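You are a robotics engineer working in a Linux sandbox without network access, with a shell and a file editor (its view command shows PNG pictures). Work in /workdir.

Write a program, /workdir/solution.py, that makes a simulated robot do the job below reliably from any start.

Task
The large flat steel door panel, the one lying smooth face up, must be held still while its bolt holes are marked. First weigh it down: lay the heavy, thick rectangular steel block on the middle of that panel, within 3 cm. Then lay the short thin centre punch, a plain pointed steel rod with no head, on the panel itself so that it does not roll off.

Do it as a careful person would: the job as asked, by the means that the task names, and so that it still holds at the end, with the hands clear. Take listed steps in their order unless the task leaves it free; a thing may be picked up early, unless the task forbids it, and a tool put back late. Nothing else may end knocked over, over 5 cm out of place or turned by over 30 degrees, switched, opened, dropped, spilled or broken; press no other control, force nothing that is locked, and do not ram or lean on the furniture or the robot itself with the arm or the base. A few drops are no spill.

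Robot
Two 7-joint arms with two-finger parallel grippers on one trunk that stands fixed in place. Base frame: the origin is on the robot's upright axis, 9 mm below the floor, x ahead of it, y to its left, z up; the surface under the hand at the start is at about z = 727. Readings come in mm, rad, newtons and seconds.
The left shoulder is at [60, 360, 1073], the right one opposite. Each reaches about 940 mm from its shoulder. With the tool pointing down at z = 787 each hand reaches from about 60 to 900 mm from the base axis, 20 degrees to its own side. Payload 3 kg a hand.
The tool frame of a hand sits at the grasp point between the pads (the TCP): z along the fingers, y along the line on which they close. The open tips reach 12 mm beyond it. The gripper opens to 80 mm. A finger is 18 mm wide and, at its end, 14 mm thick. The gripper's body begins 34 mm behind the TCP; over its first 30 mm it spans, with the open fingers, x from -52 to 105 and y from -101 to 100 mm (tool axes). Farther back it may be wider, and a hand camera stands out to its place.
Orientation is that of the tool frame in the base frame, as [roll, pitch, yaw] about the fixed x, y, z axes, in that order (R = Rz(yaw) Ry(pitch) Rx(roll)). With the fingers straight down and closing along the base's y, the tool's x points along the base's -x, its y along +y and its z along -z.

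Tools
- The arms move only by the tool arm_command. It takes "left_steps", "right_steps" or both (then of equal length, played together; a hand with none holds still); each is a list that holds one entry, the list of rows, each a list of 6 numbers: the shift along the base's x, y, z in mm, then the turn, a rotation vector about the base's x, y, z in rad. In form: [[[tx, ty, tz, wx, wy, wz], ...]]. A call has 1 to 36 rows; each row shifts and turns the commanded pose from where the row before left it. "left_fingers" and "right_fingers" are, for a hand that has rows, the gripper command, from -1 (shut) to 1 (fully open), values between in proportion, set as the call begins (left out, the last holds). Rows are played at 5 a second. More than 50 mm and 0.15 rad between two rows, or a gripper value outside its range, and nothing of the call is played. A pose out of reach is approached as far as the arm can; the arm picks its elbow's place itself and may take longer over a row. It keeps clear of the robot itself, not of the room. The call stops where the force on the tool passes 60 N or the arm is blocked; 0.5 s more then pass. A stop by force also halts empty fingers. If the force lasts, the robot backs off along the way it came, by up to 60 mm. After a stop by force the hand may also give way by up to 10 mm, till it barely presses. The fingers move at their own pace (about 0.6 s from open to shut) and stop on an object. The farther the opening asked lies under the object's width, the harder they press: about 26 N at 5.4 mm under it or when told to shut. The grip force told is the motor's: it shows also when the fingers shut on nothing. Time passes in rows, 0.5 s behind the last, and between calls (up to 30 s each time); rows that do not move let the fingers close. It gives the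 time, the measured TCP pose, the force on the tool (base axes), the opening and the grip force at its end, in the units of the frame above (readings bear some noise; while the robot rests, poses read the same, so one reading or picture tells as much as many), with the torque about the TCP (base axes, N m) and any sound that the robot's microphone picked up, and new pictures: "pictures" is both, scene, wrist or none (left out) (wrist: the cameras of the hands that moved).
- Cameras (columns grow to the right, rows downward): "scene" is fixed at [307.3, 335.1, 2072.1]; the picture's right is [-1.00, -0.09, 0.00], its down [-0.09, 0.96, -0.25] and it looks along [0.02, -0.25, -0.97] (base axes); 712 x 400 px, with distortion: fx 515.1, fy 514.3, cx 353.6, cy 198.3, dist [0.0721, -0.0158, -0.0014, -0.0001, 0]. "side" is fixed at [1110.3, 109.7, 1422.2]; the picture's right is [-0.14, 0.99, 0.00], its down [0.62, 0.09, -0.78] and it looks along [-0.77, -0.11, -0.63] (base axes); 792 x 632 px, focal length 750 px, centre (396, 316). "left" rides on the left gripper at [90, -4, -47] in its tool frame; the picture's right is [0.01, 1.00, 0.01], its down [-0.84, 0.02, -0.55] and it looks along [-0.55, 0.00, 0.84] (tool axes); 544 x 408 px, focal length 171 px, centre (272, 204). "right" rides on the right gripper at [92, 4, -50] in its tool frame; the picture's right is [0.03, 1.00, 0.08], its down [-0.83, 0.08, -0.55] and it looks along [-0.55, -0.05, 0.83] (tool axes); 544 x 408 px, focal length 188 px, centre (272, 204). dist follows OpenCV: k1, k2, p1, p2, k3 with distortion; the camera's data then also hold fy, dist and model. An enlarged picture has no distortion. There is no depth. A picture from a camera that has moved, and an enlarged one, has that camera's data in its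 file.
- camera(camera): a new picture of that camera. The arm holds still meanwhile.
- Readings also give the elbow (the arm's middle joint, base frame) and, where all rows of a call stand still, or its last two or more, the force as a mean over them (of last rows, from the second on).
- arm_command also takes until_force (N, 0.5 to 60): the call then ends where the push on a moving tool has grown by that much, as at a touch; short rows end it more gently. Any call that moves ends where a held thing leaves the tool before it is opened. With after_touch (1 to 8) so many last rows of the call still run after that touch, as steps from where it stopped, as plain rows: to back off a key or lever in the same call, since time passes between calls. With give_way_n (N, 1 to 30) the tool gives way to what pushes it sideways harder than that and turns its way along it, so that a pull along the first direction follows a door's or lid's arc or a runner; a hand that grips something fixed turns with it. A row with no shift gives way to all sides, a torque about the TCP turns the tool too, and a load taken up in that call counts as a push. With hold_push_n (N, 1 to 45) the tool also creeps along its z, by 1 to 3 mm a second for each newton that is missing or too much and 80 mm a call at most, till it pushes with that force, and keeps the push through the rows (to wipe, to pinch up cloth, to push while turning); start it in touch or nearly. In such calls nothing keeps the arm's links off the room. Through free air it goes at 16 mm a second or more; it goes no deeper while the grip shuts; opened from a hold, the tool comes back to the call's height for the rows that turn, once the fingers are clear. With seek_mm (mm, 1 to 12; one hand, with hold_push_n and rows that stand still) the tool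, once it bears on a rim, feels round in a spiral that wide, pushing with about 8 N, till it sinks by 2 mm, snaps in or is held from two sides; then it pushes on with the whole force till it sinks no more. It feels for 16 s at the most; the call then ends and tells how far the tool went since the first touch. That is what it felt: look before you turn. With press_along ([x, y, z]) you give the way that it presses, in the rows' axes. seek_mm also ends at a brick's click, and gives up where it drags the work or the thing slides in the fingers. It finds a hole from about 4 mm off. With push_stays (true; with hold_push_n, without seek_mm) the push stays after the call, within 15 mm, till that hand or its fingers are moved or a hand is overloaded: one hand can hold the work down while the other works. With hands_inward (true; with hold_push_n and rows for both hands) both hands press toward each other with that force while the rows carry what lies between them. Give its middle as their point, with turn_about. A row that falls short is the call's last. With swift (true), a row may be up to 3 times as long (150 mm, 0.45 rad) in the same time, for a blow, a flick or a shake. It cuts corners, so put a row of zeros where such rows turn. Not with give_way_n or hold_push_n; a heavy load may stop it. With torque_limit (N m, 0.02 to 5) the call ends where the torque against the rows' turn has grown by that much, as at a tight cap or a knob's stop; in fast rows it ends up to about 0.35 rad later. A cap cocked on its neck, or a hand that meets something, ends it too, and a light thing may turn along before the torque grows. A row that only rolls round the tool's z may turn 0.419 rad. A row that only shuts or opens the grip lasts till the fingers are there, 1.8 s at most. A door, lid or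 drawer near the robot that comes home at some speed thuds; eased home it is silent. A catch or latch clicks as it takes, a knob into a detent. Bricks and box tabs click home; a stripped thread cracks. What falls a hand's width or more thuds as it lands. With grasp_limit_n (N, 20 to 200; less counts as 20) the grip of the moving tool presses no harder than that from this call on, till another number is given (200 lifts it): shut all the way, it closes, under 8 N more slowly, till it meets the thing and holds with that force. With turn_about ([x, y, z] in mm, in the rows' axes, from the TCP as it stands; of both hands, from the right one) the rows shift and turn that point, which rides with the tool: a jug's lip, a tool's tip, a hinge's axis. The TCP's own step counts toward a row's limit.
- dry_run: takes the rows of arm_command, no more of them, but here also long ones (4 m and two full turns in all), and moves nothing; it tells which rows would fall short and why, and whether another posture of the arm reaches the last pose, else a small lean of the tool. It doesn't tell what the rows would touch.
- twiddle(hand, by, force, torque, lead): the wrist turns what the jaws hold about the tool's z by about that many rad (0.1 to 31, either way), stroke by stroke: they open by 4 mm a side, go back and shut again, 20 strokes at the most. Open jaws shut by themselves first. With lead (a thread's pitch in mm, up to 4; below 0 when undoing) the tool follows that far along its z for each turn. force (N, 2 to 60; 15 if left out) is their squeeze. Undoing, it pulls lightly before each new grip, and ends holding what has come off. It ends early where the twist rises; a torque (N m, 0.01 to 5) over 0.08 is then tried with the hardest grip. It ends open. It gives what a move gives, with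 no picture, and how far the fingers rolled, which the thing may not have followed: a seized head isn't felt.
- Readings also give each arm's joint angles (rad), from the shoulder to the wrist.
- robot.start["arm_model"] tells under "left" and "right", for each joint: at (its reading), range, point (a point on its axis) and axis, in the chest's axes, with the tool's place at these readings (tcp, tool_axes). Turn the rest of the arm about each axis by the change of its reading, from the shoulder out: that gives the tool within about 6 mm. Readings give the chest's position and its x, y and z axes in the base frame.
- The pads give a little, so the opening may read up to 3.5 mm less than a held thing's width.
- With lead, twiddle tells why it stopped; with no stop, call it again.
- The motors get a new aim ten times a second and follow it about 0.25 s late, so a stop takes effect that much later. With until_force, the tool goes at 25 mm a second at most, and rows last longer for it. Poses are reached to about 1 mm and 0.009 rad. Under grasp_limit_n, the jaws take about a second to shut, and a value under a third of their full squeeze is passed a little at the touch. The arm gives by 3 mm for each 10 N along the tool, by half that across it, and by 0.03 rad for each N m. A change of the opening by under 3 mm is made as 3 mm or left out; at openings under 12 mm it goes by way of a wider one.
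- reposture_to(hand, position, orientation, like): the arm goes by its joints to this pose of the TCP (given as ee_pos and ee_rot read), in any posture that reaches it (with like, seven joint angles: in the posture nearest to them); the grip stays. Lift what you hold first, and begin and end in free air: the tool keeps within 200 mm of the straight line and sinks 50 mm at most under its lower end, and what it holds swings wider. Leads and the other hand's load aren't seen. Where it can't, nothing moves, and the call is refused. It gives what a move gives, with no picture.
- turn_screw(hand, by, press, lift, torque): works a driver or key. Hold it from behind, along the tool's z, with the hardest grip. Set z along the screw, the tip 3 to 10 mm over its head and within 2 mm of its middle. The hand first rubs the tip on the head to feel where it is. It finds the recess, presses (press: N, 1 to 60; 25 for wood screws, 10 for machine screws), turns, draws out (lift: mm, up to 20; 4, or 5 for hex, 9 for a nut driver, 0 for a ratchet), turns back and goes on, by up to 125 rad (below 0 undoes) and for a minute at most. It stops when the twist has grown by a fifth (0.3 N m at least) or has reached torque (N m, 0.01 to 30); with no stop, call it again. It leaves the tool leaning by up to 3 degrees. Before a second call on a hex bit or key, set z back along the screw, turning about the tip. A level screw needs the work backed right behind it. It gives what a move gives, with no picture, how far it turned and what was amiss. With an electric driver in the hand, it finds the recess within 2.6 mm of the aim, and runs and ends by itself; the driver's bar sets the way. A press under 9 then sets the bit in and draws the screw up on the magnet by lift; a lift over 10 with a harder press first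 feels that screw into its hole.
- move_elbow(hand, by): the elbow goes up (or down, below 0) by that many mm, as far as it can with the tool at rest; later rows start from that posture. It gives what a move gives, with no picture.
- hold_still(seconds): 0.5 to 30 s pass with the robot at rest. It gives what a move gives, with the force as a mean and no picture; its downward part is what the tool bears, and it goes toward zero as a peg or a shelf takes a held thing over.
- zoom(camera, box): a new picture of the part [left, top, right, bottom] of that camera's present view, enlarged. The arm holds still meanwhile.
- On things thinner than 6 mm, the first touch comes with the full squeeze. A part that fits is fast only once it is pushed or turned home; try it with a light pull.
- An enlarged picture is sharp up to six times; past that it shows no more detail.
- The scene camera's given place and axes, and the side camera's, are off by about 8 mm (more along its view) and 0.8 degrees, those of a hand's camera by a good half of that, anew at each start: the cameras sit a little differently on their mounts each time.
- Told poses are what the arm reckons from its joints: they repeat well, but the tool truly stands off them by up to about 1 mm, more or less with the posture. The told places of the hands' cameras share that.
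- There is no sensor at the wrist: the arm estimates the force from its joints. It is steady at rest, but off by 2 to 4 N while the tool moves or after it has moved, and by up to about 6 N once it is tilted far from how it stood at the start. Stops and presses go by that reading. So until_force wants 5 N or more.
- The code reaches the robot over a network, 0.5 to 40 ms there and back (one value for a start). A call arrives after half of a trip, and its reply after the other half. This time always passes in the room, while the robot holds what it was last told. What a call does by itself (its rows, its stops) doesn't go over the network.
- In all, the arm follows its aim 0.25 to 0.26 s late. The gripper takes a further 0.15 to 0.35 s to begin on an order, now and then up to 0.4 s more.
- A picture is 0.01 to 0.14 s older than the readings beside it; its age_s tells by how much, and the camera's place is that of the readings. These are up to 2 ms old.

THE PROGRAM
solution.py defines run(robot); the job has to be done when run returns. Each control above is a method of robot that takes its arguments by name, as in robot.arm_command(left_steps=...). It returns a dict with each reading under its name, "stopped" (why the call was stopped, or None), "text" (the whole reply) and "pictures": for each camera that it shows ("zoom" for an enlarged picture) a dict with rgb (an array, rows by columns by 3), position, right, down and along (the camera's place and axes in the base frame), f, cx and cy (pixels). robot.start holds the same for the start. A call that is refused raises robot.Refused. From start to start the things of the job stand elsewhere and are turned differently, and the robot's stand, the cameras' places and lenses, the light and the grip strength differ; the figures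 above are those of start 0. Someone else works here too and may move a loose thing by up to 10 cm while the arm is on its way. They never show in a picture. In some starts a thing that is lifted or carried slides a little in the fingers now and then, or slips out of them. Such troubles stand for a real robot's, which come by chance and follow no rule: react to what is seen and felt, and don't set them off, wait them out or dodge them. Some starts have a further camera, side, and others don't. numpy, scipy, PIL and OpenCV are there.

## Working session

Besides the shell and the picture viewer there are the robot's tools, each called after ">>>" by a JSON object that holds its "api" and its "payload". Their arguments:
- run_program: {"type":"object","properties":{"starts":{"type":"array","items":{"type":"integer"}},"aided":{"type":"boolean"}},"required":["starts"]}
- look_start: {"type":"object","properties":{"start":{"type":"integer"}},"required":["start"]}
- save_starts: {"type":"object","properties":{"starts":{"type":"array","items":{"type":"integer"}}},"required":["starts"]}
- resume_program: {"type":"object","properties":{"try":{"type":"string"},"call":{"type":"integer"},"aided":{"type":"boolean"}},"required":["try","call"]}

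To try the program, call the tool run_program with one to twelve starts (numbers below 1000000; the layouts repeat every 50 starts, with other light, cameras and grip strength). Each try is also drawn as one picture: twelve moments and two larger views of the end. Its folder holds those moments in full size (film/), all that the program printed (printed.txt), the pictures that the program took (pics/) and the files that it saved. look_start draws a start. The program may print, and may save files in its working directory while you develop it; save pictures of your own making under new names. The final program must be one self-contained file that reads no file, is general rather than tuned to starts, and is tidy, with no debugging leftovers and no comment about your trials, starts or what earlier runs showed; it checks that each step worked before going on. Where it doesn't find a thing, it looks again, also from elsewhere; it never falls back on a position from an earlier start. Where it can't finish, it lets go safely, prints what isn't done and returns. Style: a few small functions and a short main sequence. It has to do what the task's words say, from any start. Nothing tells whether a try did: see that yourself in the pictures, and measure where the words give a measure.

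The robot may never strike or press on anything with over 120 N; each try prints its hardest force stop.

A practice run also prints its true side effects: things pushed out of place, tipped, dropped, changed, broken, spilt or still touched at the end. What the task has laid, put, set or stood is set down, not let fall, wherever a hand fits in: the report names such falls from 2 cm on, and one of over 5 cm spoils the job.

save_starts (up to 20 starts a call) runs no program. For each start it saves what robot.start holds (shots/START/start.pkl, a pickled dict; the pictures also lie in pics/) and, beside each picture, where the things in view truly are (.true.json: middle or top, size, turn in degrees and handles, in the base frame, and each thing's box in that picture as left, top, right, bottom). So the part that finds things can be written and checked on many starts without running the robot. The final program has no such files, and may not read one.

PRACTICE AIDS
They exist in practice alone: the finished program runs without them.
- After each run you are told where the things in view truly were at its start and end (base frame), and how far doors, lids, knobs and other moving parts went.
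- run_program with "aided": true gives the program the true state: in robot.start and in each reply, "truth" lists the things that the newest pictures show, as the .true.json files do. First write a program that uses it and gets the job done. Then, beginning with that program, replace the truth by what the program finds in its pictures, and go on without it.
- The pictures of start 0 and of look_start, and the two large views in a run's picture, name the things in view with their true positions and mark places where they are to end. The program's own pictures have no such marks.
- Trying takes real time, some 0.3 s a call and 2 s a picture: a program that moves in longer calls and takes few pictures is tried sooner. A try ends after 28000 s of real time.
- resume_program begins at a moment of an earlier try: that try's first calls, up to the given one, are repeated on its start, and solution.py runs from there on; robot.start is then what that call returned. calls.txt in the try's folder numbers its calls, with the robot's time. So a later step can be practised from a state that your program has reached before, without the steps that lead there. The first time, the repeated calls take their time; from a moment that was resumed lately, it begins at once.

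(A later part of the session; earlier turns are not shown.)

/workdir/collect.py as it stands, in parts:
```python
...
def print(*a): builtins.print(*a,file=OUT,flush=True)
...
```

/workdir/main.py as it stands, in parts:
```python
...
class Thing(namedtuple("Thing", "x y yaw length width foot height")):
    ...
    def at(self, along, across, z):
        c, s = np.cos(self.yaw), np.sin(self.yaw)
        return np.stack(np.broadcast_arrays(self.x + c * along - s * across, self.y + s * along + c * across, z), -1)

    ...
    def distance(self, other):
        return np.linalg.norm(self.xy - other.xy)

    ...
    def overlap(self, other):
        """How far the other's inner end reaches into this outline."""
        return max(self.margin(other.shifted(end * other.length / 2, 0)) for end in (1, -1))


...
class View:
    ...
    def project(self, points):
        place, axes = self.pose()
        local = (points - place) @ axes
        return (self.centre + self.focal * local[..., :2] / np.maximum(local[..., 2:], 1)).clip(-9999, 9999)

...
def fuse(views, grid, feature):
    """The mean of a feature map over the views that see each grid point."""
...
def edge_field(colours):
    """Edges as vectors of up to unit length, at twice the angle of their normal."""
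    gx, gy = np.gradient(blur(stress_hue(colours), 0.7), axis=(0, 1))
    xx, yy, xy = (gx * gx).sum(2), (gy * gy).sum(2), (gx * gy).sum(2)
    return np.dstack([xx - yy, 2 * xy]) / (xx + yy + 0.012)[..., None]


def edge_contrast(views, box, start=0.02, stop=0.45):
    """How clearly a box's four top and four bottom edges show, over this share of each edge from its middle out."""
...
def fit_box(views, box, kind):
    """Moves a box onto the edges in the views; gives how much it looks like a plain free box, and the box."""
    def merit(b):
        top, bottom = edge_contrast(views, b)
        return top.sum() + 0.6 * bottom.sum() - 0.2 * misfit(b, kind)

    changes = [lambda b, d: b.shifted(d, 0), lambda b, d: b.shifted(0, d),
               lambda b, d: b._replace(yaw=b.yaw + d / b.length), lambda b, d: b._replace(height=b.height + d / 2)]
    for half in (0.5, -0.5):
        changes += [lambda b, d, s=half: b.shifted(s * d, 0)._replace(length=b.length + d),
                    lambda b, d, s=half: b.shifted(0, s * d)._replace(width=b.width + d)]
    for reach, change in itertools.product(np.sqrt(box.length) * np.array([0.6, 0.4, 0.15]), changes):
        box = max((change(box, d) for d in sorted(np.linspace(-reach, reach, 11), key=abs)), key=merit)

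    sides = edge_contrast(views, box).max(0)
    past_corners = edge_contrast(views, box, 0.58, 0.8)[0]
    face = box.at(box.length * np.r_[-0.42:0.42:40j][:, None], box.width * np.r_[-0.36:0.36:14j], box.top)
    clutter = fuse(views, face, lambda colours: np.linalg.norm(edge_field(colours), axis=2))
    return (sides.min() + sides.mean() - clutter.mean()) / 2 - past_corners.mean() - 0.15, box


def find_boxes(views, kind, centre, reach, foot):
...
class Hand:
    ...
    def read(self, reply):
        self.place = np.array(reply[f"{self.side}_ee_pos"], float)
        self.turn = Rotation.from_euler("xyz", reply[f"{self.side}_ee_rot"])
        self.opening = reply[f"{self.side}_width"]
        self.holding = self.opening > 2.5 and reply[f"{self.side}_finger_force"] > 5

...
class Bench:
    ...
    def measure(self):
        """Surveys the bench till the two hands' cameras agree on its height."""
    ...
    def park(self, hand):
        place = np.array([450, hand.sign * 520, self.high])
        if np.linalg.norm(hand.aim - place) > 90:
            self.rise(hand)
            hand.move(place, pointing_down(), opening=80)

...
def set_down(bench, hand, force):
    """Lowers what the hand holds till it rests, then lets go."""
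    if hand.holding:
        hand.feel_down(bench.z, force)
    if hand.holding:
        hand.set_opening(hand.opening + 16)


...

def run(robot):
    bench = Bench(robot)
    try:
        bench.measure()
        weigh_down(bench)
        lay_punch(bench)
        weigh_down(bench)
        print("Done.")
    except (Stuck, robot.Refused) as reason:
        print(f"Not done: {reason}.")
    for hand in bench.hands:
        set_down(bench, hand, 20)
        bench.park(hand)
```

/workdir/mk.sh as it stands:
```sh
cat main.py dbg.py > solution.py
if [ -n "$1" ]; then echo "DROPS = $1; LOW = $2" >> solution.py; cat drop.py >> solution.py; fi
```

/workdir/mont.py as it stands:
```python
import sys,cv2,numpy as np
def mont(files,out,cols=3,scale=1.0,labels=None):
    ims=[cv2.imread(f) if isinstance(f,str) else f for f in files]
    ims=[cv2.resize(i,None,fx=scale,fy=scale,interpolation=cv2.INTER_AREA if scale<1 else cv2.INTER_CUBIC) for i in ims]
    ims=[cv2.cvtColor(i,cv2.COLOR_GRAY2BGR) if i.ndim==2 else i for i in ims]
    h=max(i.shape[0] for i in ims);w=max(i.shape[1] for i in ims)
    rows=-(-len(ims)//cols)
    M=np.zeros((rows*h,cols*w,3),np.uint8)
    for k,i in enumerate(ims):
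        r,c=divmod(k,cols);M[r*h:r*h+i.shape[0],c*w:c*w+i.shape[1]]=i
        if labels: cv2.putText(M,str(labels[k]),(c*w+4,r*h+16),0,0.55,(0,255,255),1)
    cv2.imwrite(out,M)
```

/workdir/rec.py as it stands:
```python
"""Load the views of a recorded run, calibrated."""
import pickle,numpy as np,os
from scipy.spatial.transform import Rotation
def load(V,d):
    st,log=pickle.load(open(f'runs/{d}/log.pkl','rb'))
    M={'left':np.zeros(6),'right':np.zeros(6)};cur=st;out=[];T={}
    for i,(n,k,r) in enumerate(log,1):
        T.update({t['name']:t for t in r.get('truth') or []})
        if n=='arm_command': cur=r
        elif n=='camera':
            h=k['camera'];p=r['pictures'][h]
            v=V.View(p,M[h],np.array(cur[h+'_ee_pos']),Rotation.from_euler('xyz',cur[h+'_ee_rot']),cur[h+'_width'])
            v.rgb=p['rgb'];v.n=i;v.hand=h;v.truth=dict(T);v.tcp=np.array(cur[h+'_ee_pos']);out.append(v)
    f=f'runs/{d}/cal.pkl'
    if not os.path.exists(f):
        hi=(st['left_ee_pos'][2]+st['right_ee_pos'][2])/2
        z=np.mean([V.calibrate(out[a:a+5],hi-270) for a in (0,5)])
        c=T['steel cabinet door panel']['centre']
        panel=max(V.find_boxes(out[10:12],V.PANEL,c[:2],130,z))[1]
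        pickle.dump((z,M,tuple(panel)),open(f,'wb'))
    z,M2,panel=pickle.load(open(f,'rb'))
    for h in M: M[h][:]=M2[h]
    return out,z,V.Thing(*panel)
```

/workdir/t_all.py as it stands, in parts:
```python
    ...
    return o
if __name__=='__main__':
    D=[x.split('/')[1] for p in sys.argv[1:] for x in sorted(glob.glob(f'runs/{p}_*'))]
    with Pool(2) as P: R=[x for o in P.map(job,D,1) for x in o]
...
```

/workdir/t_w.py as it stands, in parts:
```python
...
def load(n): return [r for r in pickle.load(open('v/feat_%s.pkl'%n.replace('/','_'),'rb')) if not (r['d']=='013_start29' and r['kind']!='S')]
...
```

View /workdir/runs/015_start102/film.png

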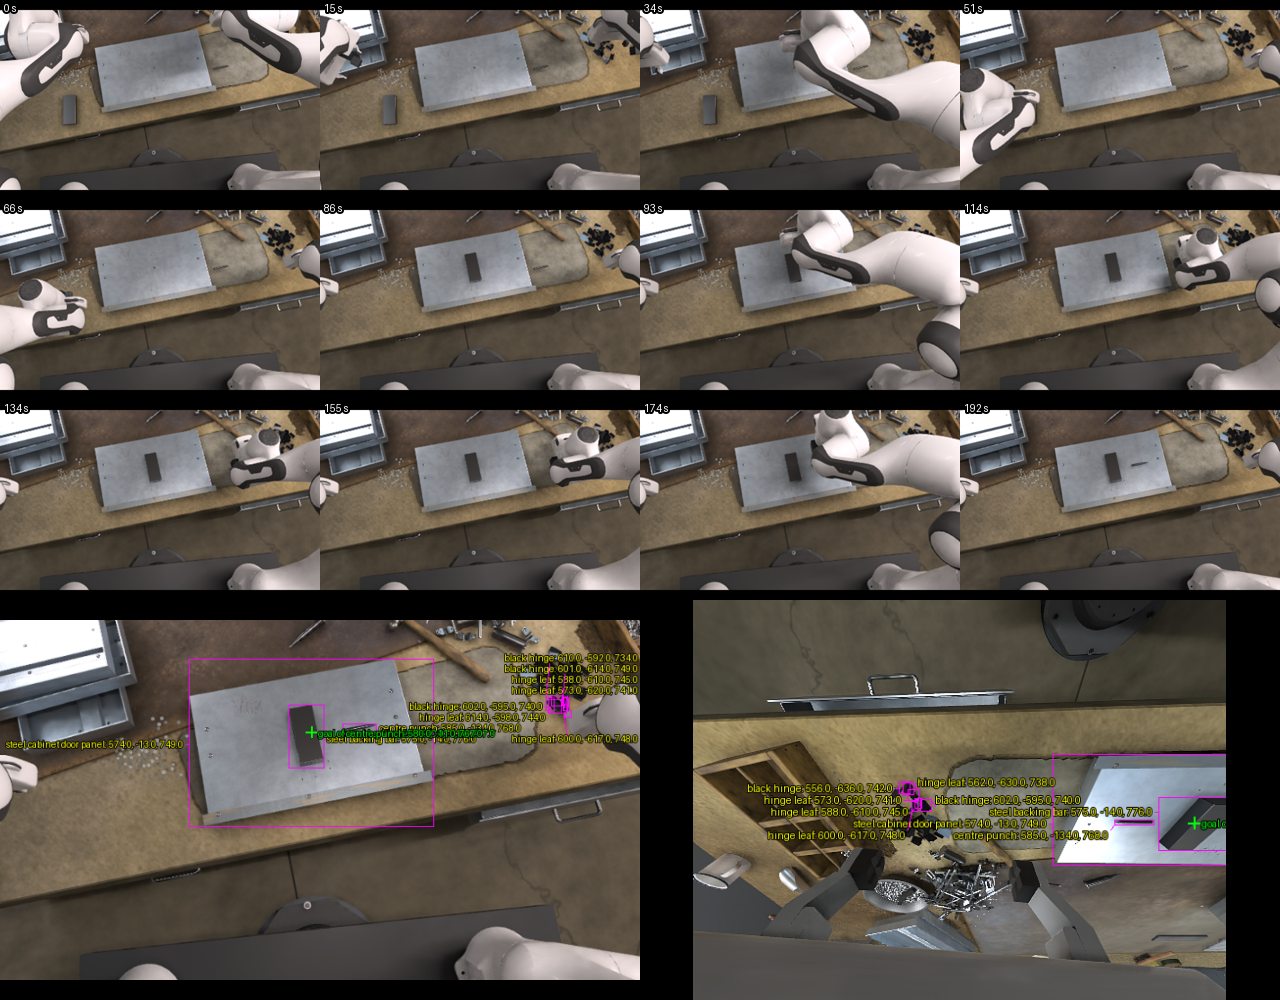

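```bash
cd /workdir && cat > t_pb.py <<'EOF'
import glob,re,numpy as np,collections,sys
T=collections.defaultdict(list);F=collections.defaultdict(list)
for d in sorted(glob.glob('runs/0*')):
    if d[5:8] in ('003','004','005','007','010','011'): continue
    rows=[]
    for l in open(d+'/out.txt'):
        if 'find_boxes' not in l: continue
        m=[tuple(map(float,x)) for x in re.findall(r'(-?\d\.\d\d) \((\S+) (\S+) yaw (\S+) L(\d+) W(\d+) f(\d+) h(\d+)',l)]
        rows.append((' 10 ' in l[:24],m))
    P=[m[0] for s,m in rows if not s and m[0][4]>300][0]
    B0=max([m[0] for s,m in rows if s and m[0][4]<300][:2]);n=0
    for s,m in rows:
        isP=m[0][4]>300
        if isP and not s: n+=1
        k=('P' if isP else 'B')+('s' if s else 'c1' if n<2 else 'c2')
        ref=P if isP or n>=2 else B0
        for x in m:
            e=np.hypot(x[1]-ref[1],x[2]-ref[2])
            lvl=isP or ((x[6]>P[6]+10)==(n>=2))
            if e<8 and lvl: T[k].append((x[0],d[5:]))
            elif e>(8 if isP else 45): F[k].append((x[0],d[5:],round(e),x[1:6]))
for k in sorted(T):
    print(k,len(T[k]),'low',[a for a,_ in sorted(T[k])[:8]],'med',np.median([a for a,_ in T[k]]),sorted(T[k])[0][1])
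    for f in sorted(set(F[k]),reverse=True)[:3]: print('     false',f)
EOF
python3 t_pb.py; grep "find_rods" runs/015_start109/out.txt | cut -c8-130
```

```text
Bc1 37 low [0.1, 0.11, 0.12, 0.13, 0.13, 0.14, 0.15, 0.15] med 0.19 008_start11
     false (0.0, '015_start107', 180, (767.3, 503.5, -83.0, 115.0, 48.0))
     false (-0.05, '006_start28', 108, (362.5, 751.9, -87.0, 161.0, 68.0))
     false (-0.07, '015_start113', 198, (650.7, 584.1, -80.0, 130.0, 44.0))
Bc2 66 low [-0.17, 0.09, 0.16, 0.19, 0.2, 0.2, 0.2, 0.21] med 0.275 013_start29
     false (0.13, '006_start6', 466, (348.9, 411.1, 15.0, 129.0, 53.0))
     false (-0.12, '015_start100', 105, (452.0, -135.6, -16.0, 119.0, 48.0))
     false (-0.13, '013_start29', 143, (488.9, -124.4, -5.0, 139.0, 53.0))
Bs 37 low [0.17, 0.18, 0.18, 0.18, 0.18, 0.19, 0.19, 0.2] med 0.24 009_start20
     false (0.04, '015_start101', 1203, (427.4, -853.5, 12.0, 158.0, 47.0))
     false (0.03, '015_start101', 1185, (445.5, -835.1, 11.0, 115.0, 68.0))
     false (0.01, '013_start24', 1403, (401.8, -858.8, 12.0, 126.0, 54.0))
Pc1 37 low [0.13, 0.13, 0.13, 0.14, 0.14, 0.15, 0.16, 0.16] med 0.21 008_start12
     false (0.03, '014_start32', 32, (453.6, -59.0, 86.0, 473.0, 361.0))
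     false (0.01, '015_start100', 31, (486.2, -52.8, 89.0, 460.0, 350.0))
     false (-0.01, '008_start18', 32, (443.7, -8.4, -87.0, 458.0, 351.0))
Pc2 66 low [0.05, 0.08, 0.08, 0.08, 0.08, 0.08, 0.09, 0.09] med 0.155 013_start24
     false (-0.0, '006_start5', 33, (464.8, 10.6, -87.0, 483.0, 365.0))
     false (-0.01, '014_start32', 31, (454.3, -58.8, 86.0, 477.0, 364.0))
     false (-0.02, '014_start32', 33, (452.7, -59.4, 86.0, 471.0, 361.0))
Ps 35 low [-0.09, 0.13, 0.16, 0.16, 0.16, 0.16, 0.17, 0.17] med 0.2 014_start31
     false (0.12, '006_start5', 12, (509.9, 13.4, -86.0, 488.0, 283.0))
     false (0.09, '013_start24', 13, (484.0, 11.7, -88.0, 462.0, 269.0))
     false (0.09, '012_start24', 13, (484.1, 11.7, -88.0, 462.0, 268.0))
find_rods 10 0.41 (557.1 -374.6 yaw -73 L86 W9 f822 h9) -0.90 (203.9 386.8 yaw -62 L75 W9 f822 h9)
find_rods 10 0.12 (545.7 -364.9 yaw -75 L81 W9 f852 h9) -0.91 (528.1 -691.8 yaw -52 L82 W9 f852 h9)
find_rods 2 0.41 (556.8 -372.9 yaw -74 L87 W9 f822 h9) -1.10 (723.5 -439.7 yaw 45 L76 W9 f822 h9)
find_rods 2 0.26 (564.7 -382.5 yaw -75 L74 W9 f852 h9) -0.79 (718.8 -430.8 yaw 40 L104 W9 f852 h9)
find_rods 2 0.18 (462.5 -356.0 yaw -67 L86 W9 f822 h9) -0.01 (462.5 -355.1 yaw -66 L86 W9 f822 h9)
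find_rods 2 0.05 (482.8 -367.0 yaw -70 L72 W9 f852 h9) -2.73 (535.5 -289.6 yaw 4 L158 W9 f852 h9)
find_rods 2 0.26 (565.6 -146.9 yaw -86 L100 W9 f822 h9) 0.06 (564.2 -146.6 yaw -90 L100 W9 f822 h9)
find_rods 2 0.42 (571.7 -157.7 yaw -84 L88 W9 f852 h9) -0.40 (446.1 -292.9 yaw -57 L56 W9 f852 h9)
find_rods 2 0.30 (566.1 -147.8 yaw -84 L99 W9 f822 h9) 0.05 (563.7 -147.2 yaw -90 L99 W9 f822 h9)
find_rods 2 0.41 (571.5 -156.7 yaw -84 L88 W9 f852 h9) -0.50 (445.8 -293.5 yaw -60 L56 W9 f852 h9)
```

```bash
cd /workdir && grep "find_boxes" runs/013_start29/out.txt | cut -c8-130; grep "find_boxes" runs/014_start31/out.txt | cut -c8-130 | head -2; grep "find_boxes" runs/013_start24/out.txt | cut -c8-130 | grep "L4"
cat > t_bx.py <<'EOF'
import main as V, rec, numpy as np, cv2, sys
from mont import mont
ims=[];lab=[]
for a in sys.argv[1:]:
    d,i,k=a.split(':');i=int(i)
    W,z,panel=rec.load(V,d);vs=W[i:i+2] if i!=-2 else W[-2:]
    kind,foot=(V.PANEL,z) if k=='P' else (V.BLOCK,panel.top if k=='B' else z)
    s,b=max(V.find_boxes(vs,kind,panel.xy if k!='b' else vs[1].tcp[:2],130,foot))
    face = b.at(b.length * np.r_[-0.42:0.42:40j][:, None], b.width * np.r_[-0.36:0.36:14j], b.top)
    print(a,'%.2f'%s,np.round(b,1),V.edge_contrast(vs,b).round(2).tolist(),'past',V.edge_contrast(vs,b,.58,.8)[0].round(2),'clutter %.2f'%V.fuse(vs, face, lambda c: np.linalg.norm(V.edge_field(c), axis=2)).mean())
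    for v in vs:
        im=np.ascontiguousarray(v.rgb[...,::-1])
        for p in v.project(b.at(np.array([1,1,-1,-1])*b.length/2,np.array([1,-1,-1,1])*b.width/2,b.top)): cv2.circle(im,tuple(int(round(x)) for x in p),2,(0,0,255),-1)
        ims.append(im[40:330,70:470]);lab.append(f'{d[-2:]} #{v.n}')
mont(ims,'v/see.png',4,0.85,lab)
EOF
python3 t_bx.py 013_start29:16:B 013_start29:-2:B 013_start24:14:P 015_start107:14:P
```

```text
find_boxes 10 0.17 (550.7 4.7 yaw -85 L515 W325 f791 h33) -0.09 (549.4 26.5 yaw -85 L559 W326 f791 h32)
find_boxes 2 0.20 (550.3 4.5 yaw -86 L513 W324 f791 h34) -0.10 (562.1 28.0 yaw -86 L559 W298 f791 h33)
find_boxes 10 0.20 (363.3 600.0 yaw -10 L138 W56 f791 h26) -0.14 (723.7 -302.1 yaw -81 L114 W50 f791 h25)
find_boxes 10 -0.11 (370.0 583.1 yaw -9 L125 W64 f825 h23) -0.23 (430.2 822.2 yaw 6 L128 W50 f825 h27)
find_boxes 2 0.20 (364.5 601.1 yaw -10 L137 W55 f791 h24) -0.20 (228.4 474.1 yaw -81 L155 W44 f791 h27)
find_boxes 2 -0.07 (351.5 594.3 yaw -10 L115 W45 f825 h26) -0.20 (362.5 746.7 yaw 11 L146 W45 f825 h27)
find_boxes 2 0.13 (550.3 4.3 yaw -86 L513 W325 f791 h33) -0.16 (562.2 30.1 yaw -86 L564 W298 f791 h33)
find_boxes 2 -0.13 (575.2 14.7 yaw 5 L135 W53 f791 h25) -0.14 (548.2 12.5 yaw 5 L135 W53 f791 h26)
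find_boxes 2 0.27 (549.4 8.6 yaw 4 L137 W53 f825 h25) -0.17 (647.1 1.0 yaw -87 L135 W57 f825 h25)
find_boxes 2 0.14 (550.6 4.4 yaw -86 L513 W326 f791 h33) -0.15 (564.7 28.6 yaw -85 L567 W303 f791 h28)
find_boxes 2 -0.13 (488.9 -124.4 yaw -5 L139 W53 f791 h26) -0.20 (446.5 -100.9 yaw -85 L136 W53 f791 h22)
find_boxes 2 0.29 (549.4 8.6 yaw 4 L136 W53 f824 h26) -0.17 (551.5 -3.2 yaw 24 L137 W53 f824 h22)
find_boxes 10 0.18 (500.1 -122.8 yaw 85 L514 W325 f796 h33) -0.09 (494.7 -122.4 yaw 85 L514 W337 f796 h32)
find_boxes 2 0.15 (501.3 -122.7 yaw 85 L515 W326 f796 h33) -0.16 (538.5 -125.9 yaw 85 L515 W251 f796 h33)
find_boxes 10 0.09 (484.0 11.7 yaw -88 L462 W269 f725 h30) -0.08 (471.5 29.8 yaw -88 L500 W291 f725 h31)
find_boxes 2 0.14 (471.9 8.5 yaw -88 L460 W290 f725 h31) -0.12 (483.2 21.1 yaw -88 L435 W266 f725 h32)
find_boxes 2 0.08 (472.2 8.8 yaw -88 L462 W291 f725 h30) -0.13 (440.4 7.5 yaw -88 L457 W350 f725 h33)
find_boxes 2 0.05 (471.8 8.1 yaw -88 L459 W289 f725 h32) -0.16 (486.4 8.8 yaw -88 L458 W259 f725 h33)
013_start29:16:B 0.23 [5.490e+02 8.400e+00 1.000e-01 1.369e+02 5.300e+01 8.261e+02 2.410e+01] [[0.59, 0.43, 0.55, 0.61], [0.0, 0.36, 0.0, 0.22]] past [0.06 0.09 0.03 0.06] clutter 0.09
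013_start29:-2:B 0.28 [5.494e+02 8.700e+00 1.000e-01 1.382e+02 5.360e+01 8.261e+02 2.290e+01] [[0.61, 0.57, 0.53, 0.61], [0.0, 0.3, 0.0, 0.22]] past [0.05 0.14 0.06 0.05] clutter 0.10
013_start24:14:P 0.07 [472.7   8.3   1.6 462.5 292.  724.7  29.5] [[0.65, 0.44, 0.52, 0.51], [0.0, 0.0, 0.04, 0.0]] past [0.09 0.09 0.05 0.11] clutter 0.36Traceback (most recent call last):
  File "/workdir/t_bx.py", line 6, in <module>
    W,z,panel=rec.load(V,d);vs=W[i:i+2] if i!=-2 else W[-2:]
              ~~~~~~~~^^^^^
  File "/workdir/rec.py", line 18, in load
    c=T['steel cabinet door panel']['centre']
      ~^^^^^^^^^^^^^^^^^^^^^^^^^^^^
KeyError: 'steel cabinet door panel'
```

View /workdir/v/see.png

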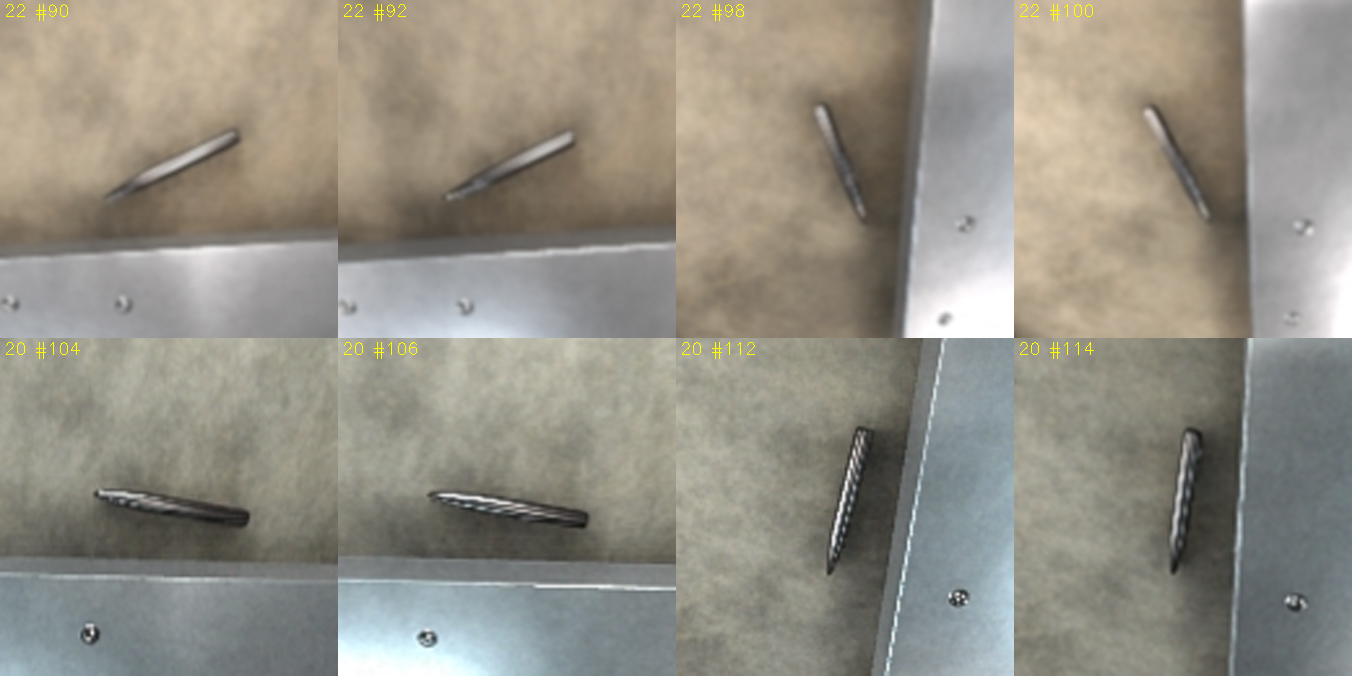

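```bash
cd /workdir && sed -i "s/        c=T\['steel cabinet door panel'\]\['centre'\]/        c=out[11].tcp+[70,0,0]/" rec.py && cat > t_bx2.py <<'EOF'
import main as V, rec, numpy as np, glob, pickle, cv2, inspect, sys
from multiprocessing import Pool
cv2.setNumThreads(1)
src=inspect.getsource(V.fit_box).replace("    return (sides","    TERMS.append((box,dict(smin=sides.min(),smean=sides.mean(),cm=clutter.mean(),cmed=np.median(clutter),past=past_corners.mean())))\n    return (sides")
V.TERMS=[];exec(src,V.__dict__)
def job(d):
    W,z,panel=rec.load(V,d);o=[]
    def do(tag,vs,kind,c,r,lv,ref=None):
        V.TERMS.clear();f=[x for l in lv for x in V.find_boxes(vs,kind,c,r,l)]
        if kind is V.BLOCK: f=[x for x in f if (panel.overlap(x[1])>6 if x[1].foot>z else panel.overlap(x[1])<22)]
        ref=ref or max(f)[1];ok={b for _,b in f}
        for b,T in V.TERMS:
            if b in ok: o.append(dict(tag=tag,d=d,e=b.distance(ref),box=tuple(b),**T))
        return ref
    do('Ps',W[:10],V.PANEL,(560,0),(320,800),[z],panel);do('P1',W[10:12],V.PANEL,panel.xy,130,[z],panel);do('P2',W[15:17],V.PANEL,panel.xy,130,[z],panel)
    b=do('Bs',W[:10],V.BLOCK,(560,0),(320,800),[z,panel.top]);do('B1',W[12:14],V.BLOCK,b.xy,130,[z,panel.top],b);do('B2',W[17:19],V.BLOCK,panel.xy,130,[z,panel.top],panel)
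    if 'Done' in open(f'runs/{d}/printed.txt').read(): do('P3',W[-4:-2],V.PANEL,panel.xy,130,[z],panel)
    return o
if __name__=='__main__':
    D={x.split('_')[1]:x.split('/')[1] for p in sys.argv[1:] for x in sorted(glob.glob(f'runs/{p}_*')) if x!='runs/006_start6'}
    with Pool(2) as P: R=[x for o in P.map(job,D.values(),1) for x in o]
    pickle.dump(R,open('v/boxes.pkl','wb'))
EOF
time python3 t_bx2.py 006 008 009 012 013 014 015
cat > t_bx3.py <<'EOF'
import pickle,numpy as np
R=pickle.load(open('v/boxes.pkl','rb'))
g=lambda x:' '.join('%.2f'%v for v in x).replace('0.','.')
def ev(name,f):
    print('--',name)
    for tag in 'Ps P1 P2 P3 Bs B1 B2'.split():
        T={};F={}
        for r in R:
            if r['tag']==tag: X=T if r['e']<15 else F;X[r['d']]=max(X.get(r['d'],-9),f(r))
        print(' ',tag,len(T),g(sorted(T.values())[:5]),'med',g([np.median(list(T.values()))]),'|',g(sorted(F.values())[::-1][:5]),'| gap',g(sorted(T.get(d,-9)-F[d] for d in F)[:4]))
ev('mean',lambda r:(r['smin']+r['smean']-r['cm'])/2-r['past']-.15)
ev('median',lambda r:(r['smin']+r['smean']-r['cmed'])/2-r['past']-.15)
ev('median2',lambda r:(r['smin']+r['smean'])/2-r['cmed']-r['past']-.15)
EOF
python3 t_bx3.py
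```

```text
-- mean
  Ps 30 .09 .12 .13 .16 .16 med .19 | -.03 -.04 -.04 -.04 -.04 | gap .17 .19 .21 .23
  P1 30 .11 .12 .13 .13 .13 med .20 | .03 -.01 -.01 -.01 -.01 | gap .18 .21 .21 .22
  P2 30 .06 .08 .08 .08 .10 med .15 | -.02 -.03 -.05 -.05 -.06 | gap .19 .19 .21 .21
  P3 27 .06 .06 .07 .07 .10 med .15 | -.04 -.05 -.07 -.07 -.08 | gap .21 .21 .21 .21
  Bs 30 .18 .18 .18 .19 .20 med .24 | .01 -.07 -.07 -.07 -.08 | gap .18 .28 .29 .30
  B1 30 .10 .11 .12 .13 .14 med .18 | -.05 -.13 -.13 -.14 -.15 | gap .25 .26 .28 .29
  B2 30 .17 .19 .19 .21 .23 med .28 | -.07 -.10 -.13 -.17 -.18 | gap .30 .33 .36 .36
-- median
  Ps 30 .09 .12 .13 .16 .16 med .19 | .00 -.03 -.04 -.04 -.04 | gap .15 .16 .19 .22
  P1 30 .12 .13 .13 .13 .14 med .20 | .05 .02 .01 .01 .00 | gap .17 .18 .19 .21
  P2 30 .09 .10 .10 .10 .11 med .17 | -.00 -.03 -.03 -.04 -.05 | gap .19 .19 .20 .22
  P3 27 .07 .08 .08 .08 .10 med .15 | -.04 -.06 -.06 -.06 -.07 | gap .20 .21 .22 .22
  Bs 30 .18 .18 .19 .19 .20 med .24 | .02 -.04 -.05 -.06 -.07 | gap .17 .27 .28 .28
  B1 30 .10 .11 .12 .13 .14 med .18 | -.01 -.12 -.12 -.13 -.13 | gap .21 .24 .27 .28
  B2 30 .18 .19 .19 .22 .23 med .29 | -.03 -.06 -.12 -.12 -.15 | gap .27 .30 .34 .34
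-- median2
  Ps 30 -.03 -.02 -.02 -.01 .00 med .05 | -.09 -.14 -.15 -.16 -.17 | gap .10 .18 .18 .20
  P1 30 -.05 -.05 -.04 -.02 -.00 med .04 | -.15 -.15 -.17 -.18 -.18 | gap .14 .22 .22 .23
  P2 30 -.14 -.12 -.10 -.09 -.09 med -.03 | -.25 -.25 -.26 -.26 -.26 | gap .17 .18 .21 .23
  P3 27 -.13 -.13 -.12 -.12 -.11 med -.05 | -.23 -.27 -.29 -.30 -.30 | gap .17 .20 .21 .22
  Bs 30 .11 .13 .15 .15 .15 med .18 | -.07 -.12 -.14 -.14 -.15 | gap .23 .30 .31 .32
  B1 30 .01 .02 .03 .04 .04 med .10 | -.04 -.16 -.16 -.16 -.17 | gap .13 .19 .21 .23
  B2 30 .12 .14 .15 .16 .17 med .25 | -.08 -.11 -.16 -.17 -.18 | gap .28 .32 .34 .34
real	4m47.408s
user	9m12.928s
sys	0m8.393s
```

```bash
cd /workdir && python3 - <<'EOF'
s=open('main.py').read()
def rep(a,b):
    global s
    assert s.count(a)==1,a
    s=s.replace(a,b)
rep('''    face = box.at(box.length * np.r_[-0.42:0.42:40j][:, None], box.width * np.r_[-0.36:0.36:14j], box.top)
    clutter = fuse(views, face, lambda colours: np.linalg.norm(edge_field(colours), axis=2))
''','''    along, across = (np.arange(-half, half, 3) for half in (0.42 * box.length, 0.36 * box.width))
    clutter = fuse(views, box.at(along[:, None], across, box.top), lambda c: np.linalg.norm(edge_field(c), axis=2))
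''')
rep("- past_corners.mean() - 0.15, box","- past_corners.mean() - 0.14, box")
open('main.py','w').write(s)
EOF
python3 t_bx2.py 006 008 009 012 013 014 015; sed -i '/^ev(.median/d; s/-.15)/-.14)/' t_bx3.py; python3 t_bx3.py
```

```text
-- mean
  Ps 30 .20 .24 .25 .25 .26 med .32 | .13 .10 .10 .09 .09 | gap .14 .17 .20 .22
  P1 30 .24 .26 .28 .29 .29 med .33 | .20 .16 .16 .15 .14 | gap .17 .18 .18 .19
  P2 30 .23 .23 .27 .27 .27 med .31 | .18 .15 .14 .14 .13 | gap .16 .17 .18 .18
  P3 27 .21 .22 .24 .25 .26 med .30 | .16 .14 .13 .12 .12 | gap .17 .17 .17 .17
  Bs 30 .19 .19 .19 .20 .20 med .24 | .02 -.06 -.07 -.07 -.08 | gap .18 .29 .30 .30
  B1 30 .11 .13 .13 .13 .14 med .19 | -.02 -.11 -.12 -.13 -.13 | gap .23 .26 .27 .29
  B2 30 .19 .19 .20 .22 .23 med .29 | -.06 -.09 -.12 -.15 -.17 | gap .30 .32 .35 .37
```

```bash
cd /workdir && python3 - <<'EOF'
s=open('main.py').read()
a=s.index("def run(robot):")
s=s[:a]+'''def run(robot):
    bench = Bench(robot)
    to_do = ["weighing the panel down", "laying the punch on the panel", "the last check of the block"]
    try:
        bench.measure()
        for step in (weigh_down, lay_punch, weigh_down):
            step(bench)
            to_do.pop(0)
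        print("Done.")
    except (Stuck, robot.Refused) as reason:
        print(f"Stopped: {reason}. Not done: {', '.join(to_do)}.")
    for hand in bench.hands:
        set_down(bench, hand, 20)
        bench.park(hand)
'''
open('main.py','w').write(s)
EOF
python3 -m pyflakes main.py 2>&1 | head; awk 'length>120' main.py; sh mk.sh '{"block": [-130, 70], "punch": []}' 0
```

```text
python3.13: No module named pyflakes
```

>>> {"api": "run_program", "payload": {"starts": [34,73], "aided": true}}

```text
start 34: the program ran to its end; ended at 216 s after 119 calls; force stops 0; side effects: none; picture: runs/016_start34/film.png
truly, at the start (base frame, mm): steel backing bar middle [439.0, 399.0, 738.0], turned -10.0 degrees; steel cabinet door panel middle [548.0, -67.0, 740.0], turned -92.0 degrees; centre punch middle [507.0, -376.0, 729.0], turned 5.0 degrees; old punched disc middle [600.0, 289.0, 726.0], turned -52.0 degrees; old punched disc middle [591.0, 302.0, 726.0], turned -22.0 degrees; old punched disc middle [601.0, 274.0, 726.0], turned -89.0 degrees; old punched disc middle [590.0, 316.0, 726.0], turned -46.0 degrees; punched disc middle [576.0, 281.0, 726.0], turned 131.0 degrees; old punched disc middle [617.0, 255.0, 726.0], turned -58.0 degrees; old punched disc middle [554.0, 273.0, 726.0], turned 48.0 degrees; punched disc middle [553.0, 259.0, 726.0], turned -38.0 degrees; old punched disc middle [517.0, 240.0, 726.0], turned 45.0 degrees; old punched disc middle [540.0, 208.0, 726.0], turned -74.0 degrees; spare bolt guide middle [738.0, -446.0, 730.0], turned 4.0 degrees; front bolt guide middle [738.0, -516.0, 770.0], slid to 38.3 (shut 27.0, open 79.0); ball-pein hammer middle [701.0, -425.0, 737.0], turned 37.0 degrees
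truly, at the end (base frame, mm): steel backing bar middle [549.0, -68.0, 768.0], turned -2.0 degrees; steel cabinet door panel middle [548.0, -67.0, 740.0], turned -92.0 degrees; centre punch middle [543.0, -184.0, 759.0], turned -1.0 degrees; small tin middle [429.0, 669.0, 755.0], turned -92.0 degrees; black hinge middle [501.0, -631.0, 732.0], turned -149.0 degrees; hinge leaf middle [515.0, -635.0, 736.0], turned to -87.3 degrees (shut 0.0, open -180.0); hinge leaf middle [488.0, -644.0, 732.0], turned to 0.0 degrees (shut 0.0, open -180.0); hinge leaf middle [471.0, -652.0, 732.0], turned to 0.0 degrees (shut 0.0, open -180.0); hinge leaf middle [498.0, -654.0, 735.0], turned to 0.0 degrees (shut 0.0, open -180.0); black hinge middle [512.0, -629.0, 727.0], turned -152.0 degrees; hinge leaf middle [546.0, -620.0, 731.0], turned to 0.0 degrees (shut 0.0, open -180.0); black hinge middle [453.0, -666.0, 734.0], turned -52.0 degrees; hinge leaf middle [459.0, -661.0, 730.0], turned to -59.0 degrees (shut 0.0, open -180.0); black hinge middle [562.0, -608.0, 729.0], turned -148.0 degrees; hinge leaf middle [550.0, -660.0, 739.0], turned to 0.0 degrees (shut 0.0, open -180.0); hinge leaf middle [571.0, -622.0, 731.0], turned to -17.3 degrees (shut 0.0, open -180.0)
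truly, parts that move: front bolt guide slides from 27 (shut) to 79 (open) mm: 38.3 at the start, 26.8 to 77.7 on the way, 38.3 at the end; hinge leaf turns from 0 (shut) to -180 (open) degrees: 0 at the start, 0 to 0 on the way, 0 at the end; hinge leaf turns from 0 (shut) to -180 (open) degrees: 0 at the start, 0 to 0 on the way, 0 at the end; hinge leaf turns from 0 (shut) to -180 (open) degrees: 0 at the start, 0 to 0 on the way, 0 at the end; hinge leaf turns from 0 (shut) to -180 (open) degrees: 0 at the start, 0 to 0 on the way, 0 at the end; hinge leaf turns from 0 (shut) to -180 (open) degrees: -87.3 at the start, -87.3 to -87.3 on the way, -87.3 at the end; hinge leaf turns from 0 (shut) to -180 (open) degrees: -17.3 at the start, -17.3 to -17.3 on the way, -17.3 at the end; hinge leaf turns from 0 (shut) to -180 (open) degrees: 0 at the start, 0 to 0 on the way, 0 at the end
The steel block slipped out on the way.
The steel block slipped out on the way.
Done.

start 73: the program ran to its end; ended at 220 s after 119 calls; force stops 0; side effects: slug was pushed out of place; picture: runs/016_start73/film.png
truly, at the start (base frame, mm): steel backing bar middle [535.0, 485.0, 741.0], turned -11.0 degrees; steel cabinet door panel middle [506.0, -49.0, 744.0], turned -93.0 degrees; centre punch middle [468.0, -354.0, 733.0], turned 0.0 degrees; punched disc middle [597.0, 295.0, 729.0], turned -53.0 degrees; punched disc middle [595.0, 285.0, 729.0], turned -64.0 degrees; punched disc middle [631.0, 261.0, 729.0], turned -49.0 degrees; punched disc middle [594.0, 273.0, 729.0], turned -24.0 degrees; punched disc middle [596.0, 305.0, 729.0], turned -88.0 degrees; punched disc middle [647.0, 272.0, 729.0], turned -46.0 degrees; punched disc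 middle [586.0, 301.0, 729.0], turned -64.0 degrees; old punched disc middle [582.0, 289.0, 729.0], turned -27.0 degrees; old punched disc middle [583.0, 274.0, 729.0], turned 120.0 degrees; old punched disc middle [592.0, 316.0, 729.0], turned -26.0 degrees; punched disc middle [643.0, 252.0, 729.0], turned -43.0 degrees; punched disc middle [583.0, 264.0, 729.0], turned -17.0 degrees; old punched disc middle [598.0, 325.0, 729.0], turned -70.0 degrees
truly, at the end (base frame, mm): steel backing bar middle [505.0, -50.0, 771.0], turned -3.0 degrees; steel cabinet door panel middle [506.0, -49.0, 744.0], turned -93.0 degrees; centre punch middle [498.0, -167.0, 763.0], turned -3.0 degrees; hinge leaf middle [456.0, -623.0, 739.0], turned to -86.7 degrees (shut 0.0, open -180.0); black hinge middle [445.0, -618.0, 736.0], turned -155.0 degrees; hinge leaf middle [489.0, -608.0, 735.0], turned to 0.0 degrees (shut 0.0, open -180.0); black hinge middle [442.0, -637.0, 744.0], turned -23.0 degrees; black hinge middle [506.0, -595.0, 732.0], turned -150.0 degrees; hinge leaf middle [440.0, -639.0, 744.0], turned to 0.0 degrees (shut 0.0, open -180.0); hinge leaf middle [430.0, -631.0, 740.0], turned to 0.0 degrees (shut 0.0, open -180.0); black hinge middle [491.0, -608.0, 733.0], turned -115.0 degrees; black hinge middle [432.0, -632.0, 738.0], turned -140.0 degrees; black hinge middle [453.0, -616.0, 730.0], turned -155.0 degrees; sheet offcut middle [534.0, -585.0, 734.0], turned -101.0 degrees; hinge leaf middle [515.0, -610.0, 735.0], turned to -16.6 degrees (shut 0.0, open -180.0); hinge leaf middle [413.0, -637.0, 737.0], turned to 0.0 degrees (shut 0.0, open -180.0)
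truly, parts that move: front bolt guide slides from 27 (shut) to 79 (open) mm: 38.6 at the start, 27.1 to 43.4 on the way, 27.3 at the end; hinge leaf turns from 0 (shut) to -180 (open) degrees: 0 at the start, 0 to 0 on the way, 0 at the end; hinge leaf turns from 0 (shut) to -180 (open) degrees: 0 at the start, 0 to 0 on the way, 0 at the end; hinge leaf turns from 0 (shut) to -180 (open) degrees: -16.6 at the start, -16.6 to -16.6 on the way, -16.6 at the end; hinge leaf turns from 0 (shut) to -180 (open) degrees: 0 at the start, 0 to 0 on the way, 0 at the end; hinge leaf turns from 0 (shut) to -180 (open) degrees: -86.7 at the start, -86.7 to -86.7 on the way, -86.7 at the end; hinge leaf turns from 0 (shut) to -180 (open) degrees: 0 at the start, 0 to 0 on the way, 0 at the end; hinge leaf turns from 0 (shut) to -180 (open) degrees: -86.7 at the start, -86.7 to -86.7 on the way, -86.7 at the end
The steel block slipped out on the way.
The steel block slipped out on the way.
Done.
```

```bash
cd /workdir && grep -o "('g bar', \[[^)]*)" runs/016_start73/out.txt | uniq; python3 - <<'EOF'
import ast,re
s=open('main.py').read();t=ast.parse(s)
for n in ast.walk(t):
    if isinstance(n,(ast.FunctionDef,ast.ClassDef)) and len(re.findall(r'\b%s\b'%n.name,s))<2: print('unused',n.name)
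EOF
wc -l main.py; sed -n '/^# The bench and what/,$p' main.py
```

```text
('g bar', [535.0, 485.0, 741.0], -11.0, 0)
('g bar', [535.0, 487.0, 741.0], -10.0, 0)
('g bar', [516.0, 312.0, 742.0], -14.0, 1)
('g bar', [516.0, 314.0, 742.0], -14.0, 1)
('g bar', [509.0, 110.0, 771.0], -12.0, 0)
('g bar', [505.0, -50.0, 771.0], -3.0, 0)
609 main.py
# The bench and what is known of it

class Bench:
    def __init__(self, robot):
        self.hands = [Hand(robot, "right"), Hand(robot, "left")]
        self.high = np.mean([hand.place[2] for hand in self.hands])
        self.z = self.high - 270
        self.shifts = itertools.cycle(np.array([(0, 0, 0), (-70, 50, 50), (50, 100, 30)]) + [0, 0, self.high])
        self.overview = []
        self.last = {}
        self.misses = 0
        self.sizes = {kind: kind for kind in (PANEL, BLOCK, PUNCH)}

    def survey(self):
        """Looks over the whole bench, each time from other places; gives each hand's views."""
        shift = next(self.shifts)
        sweeps = [hand.sweep(shift) for hand in self.hands]
        self.overview = sweeps[0] + sweeps[1]
        return sweeps

    def measure(self):
        """Surveys the bench till the two hands' cameras agree on its height."""
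        for _ in range(3):
            heights = [calibrate(views, self.z) for views in self.survey()]
            if np.ptp(heights) < 8:
                self.z = np.mean(heights)
                return
        raise Stuck("the bench's height can't be measured")

    def detect(self, views, kind, centre=(560, 0), reach=(320, 800)):
        """The things of a kind that the views show on the bench or on the panel, the likeliest first."""
        finder = find_rods if kind is PUNCH else find_boxes
        found = finder(views, self.sizes[kind], centre, reach, self.z)
        if kind is not PANEL:
            panel = self.last[PANEL]
            found += finder(views, self.sizes[kind], centre, reach, panel.top)
            found = [(score, thing) for score, thing in found
                     if (panel.overlap(thing) > 6 if thing.foot > self.z else panel.overlap(thing) < 22)]
        return [thing for score, thing in sorted(found, reverse=True) if score > 0]

    def rise(self, hand):
        """Takes a hand up to where it can travel: straight up or, if the arm can't, also forward."""
        for forward in (0, 40):
            if hand.aim[2] < self.z + TRAVEL - 1:
                hand.move([hand.aim[0] + forward, hand.aim[1], self.z + TRAVEL], step=25)

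    def park(self, hand):
        place = np.array([450, hand.sign * 520, self.high])
        if np.linalg.norm(hand.aim - place) > 90:
            self.rise(hand)
            hand.move(place, pointing_down(), opening=80)

    def hand_for(self, thing):
        """The nearer hand, with the other one out of its way."""
        hand, other = self.hands if thing.y < 0 else self.hands[::-1]
        self.park(other)
        return hand

    def close_views(self, kind, thing, higher):
        hand = self.hand_for(thing)
        self.rise(hand)
        if kind is PANEL:
            turn, place = pointing_down(), np.array([thing.x - 70, thing.y, thing.top + 280 + higher])
        else:
            turn, place = hand.aligned(thing), np.array([thing.x, thing.y, thing.foot + TRAVEL + higher])
        views = []
        for offset in (turn.apply([-20, -60, -20]), 0):
            hand.move(place + offset, turn, opening=80)
            views.append(hand.look())
        return views

    def guesses(self, kind):
        """Where to look for a thing: where it last was or the survey shows it, then where new surveys do."""
        yield from [self.last[kind]] if kind in self.last else self.detect(self.overview, kind)[:3]
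        for _ in range(3):
            for hand in self.hands:
                self.park(hand)
            self.survey()
            yield from self.detect(self.overview, kind)[:3]

    def find(self, kind):
        """Where a thing is now, from a fresh close look."""
        for guess in self.guesses(kind):
            for higher, turn in ((0, 0), (70, 0), (0, np.pi / 2)):
                views = self.close_views(kind, guess._replace(yaw=guess.yaw + turn), higher)
                found = self.detect(views, kind, guess.xy, 130 + higher)
                if found:
                    return self.remember(kind, found[0])
        raise Stuck(f"the {kind.name} can't be found")

    def remember(self, kind, thing):
        if kind is BLOCK and kind not in self.last:
            self.sizes[kind] = Kind(kind.name, *((s - 2, s + 2) for s in (thing.length, thing.width, thing.height)))
        self.last[kind] = thing
        return thing


# Handling

def grip_point(panel, rod, misses):
    """A point of a rod where the fingers clear the panel's edge: near its middle, or elsewhere after misses."""
    def room(point):
        margins = [panel.margin(point.shifted(0, side)) for side in (-30, 30)]
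        return min(25, min(margins) if rod.foot > panel.foot else -max(margins))

    return max((rod.shifted(along, 0) for along in np.roll((0, 7, -7, 14, -14, 21, -21), misses // 2)), key=room)


def grip(bench, hand, kind, thing):
    """Shuts the fingers across a thing; tells whether it was still there and is now held by its middle."""
    hand.move([*thing.xy, thing.foot + TRAVEL], hand.aligned(thing))
    clear, touch = max(thing.top, bench.last[PANEL].top) + FINGERTIP + 8, thing.foot + FINGERTIP
    if kind is PUNCH:
        hand.to_height(clear, opening=thing.width + (14 if bench.misses % 2 else 24))
        hand.feel_down(touch - 6, 7)
    else:
        hand.to_height(clear, opening=thing.width + 18)
        hand.feel_down(touch + 3, 9)
    if hand.place[2] > touch + 5:
        return False
    hand.set_opening(0)
    if not hand.holding or abs(hand.opening - thing.width) > 8:
        return False
    held = thing._replace(x=hand.place[0], y=hand.place[1], width=hand.opening)
    return kind is PUNCH or slide_box(hand.look(), held).distance(held) < 12


def set_down(bench, hand, force):
    """Lowers what the hand holds till it rests, then lets go."""
    if hand.holding:
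        hand.feel_down(bench.z, force)
    if hand.holding:
        hand.set_opening(hand.opening + 16)


def transfer(bench, kind, thing, goal):
    """Takes a thing up, carries it low over the panel and sets it down at the goal."""
    hand = bench.hand_for(thing)
    if grip(bench, hand, kind, thing):
        height = hand.place[2] - thing.foot + goal.foot + 13 + thing.height / 2
        turn = pointing_down(hand.heading(goal), hand.lean(thing))
        if not (hand.to_height(height, step=10) and hand.holding and hand.move([*goal.xy, height], turn, step=20)):
            print(f"The {kind.name} {'met something' if hand.holding else 'slipped out'} on the way.")
        bench.last[kind], bench.misses = goal._replace(x=hand.place[0], y=hand.place[1]), 0
        set_down(bench, hand, 20 if kind is BLOCK else 6)
    else:
        print(f"The {kind.name} wasn't gripped where it was seen; looking again.")
        bench.misses += 1
        if hand.holding:
            hand.set_opening(hand.opening + 16)
    bench.rise(hand)
    if bench.misses > TRIES // 2:
        raise Stuck(f"the {kind.name} can't be gripped")


def weigh_down(bench):
    """Brings the block onto the panel's middle, unless it is seen there."""
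    for _ in range(TRIES):
        panel, block = bench.find(PANEL), bench.find(BLOCK)
        if block.distance(panel) < 15:
            return
        transfer(bench, BLOCK, block, block._replace(x=panel.x, y=panel.y, yaw=panel.yaw + np.pi / 2, foot=panel.top))
    raise Stuck("the block doesn't come to lie on the panel's middle")


def lay_punch(bench):
    """Brings the punch onto the panel, halfway between the block and the nearer end, till it is seen at rest."""
    panel = bench.last[PANEL]
    for _ in range(TRIES):
        punch = bench.find(PUNCH)
        if panel.margin(punch) < punch.length / 2 + 15:
            spot = min((panel.shifted(side * panel.length / 4, 0) for side in (1, -1)), key=punch.distance)
            goal = punch._replace(x=spot.x, y=spot.y, yaw=panel.yaw, foot=panel.top)
            transfer(bench, PUNCH, grip_point(panel, punch, bench.misses), goal)
        elif bench.find(PUNCH).distance(punch) < 4:
            return
    raise Stuck("the punch doesn't come to rest on the panel")


def run(robot):
    bench = Bench(robot)
    to_do = ["weighing the panel down", "laying the punch on the panel", "the last check of the block"]
    try:
        bench.measure()
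        for step in (weigh_down, lay_punch, weigh_down):
            step(bench)
            to_do.pop(0)
        print("Done.")
    except (Stuck, robot.Refused) as reason:
        print(f"Stopped: {reason}. Not done: {', '.join(to_do)}.")
    for hand in bench.hands:
        set_down(bench, hand, 20)
        bench.park(hand)
```

```bash
cd /workdir && cp main.py solution.py && python3 -c "import solution" && grep -n -i -E "open\(|pickle|truth|debug" solution.py; md5sum solution.py
```

```text
06f550f0eb0f07ffab6d140f2cd3c109  solution.py
```

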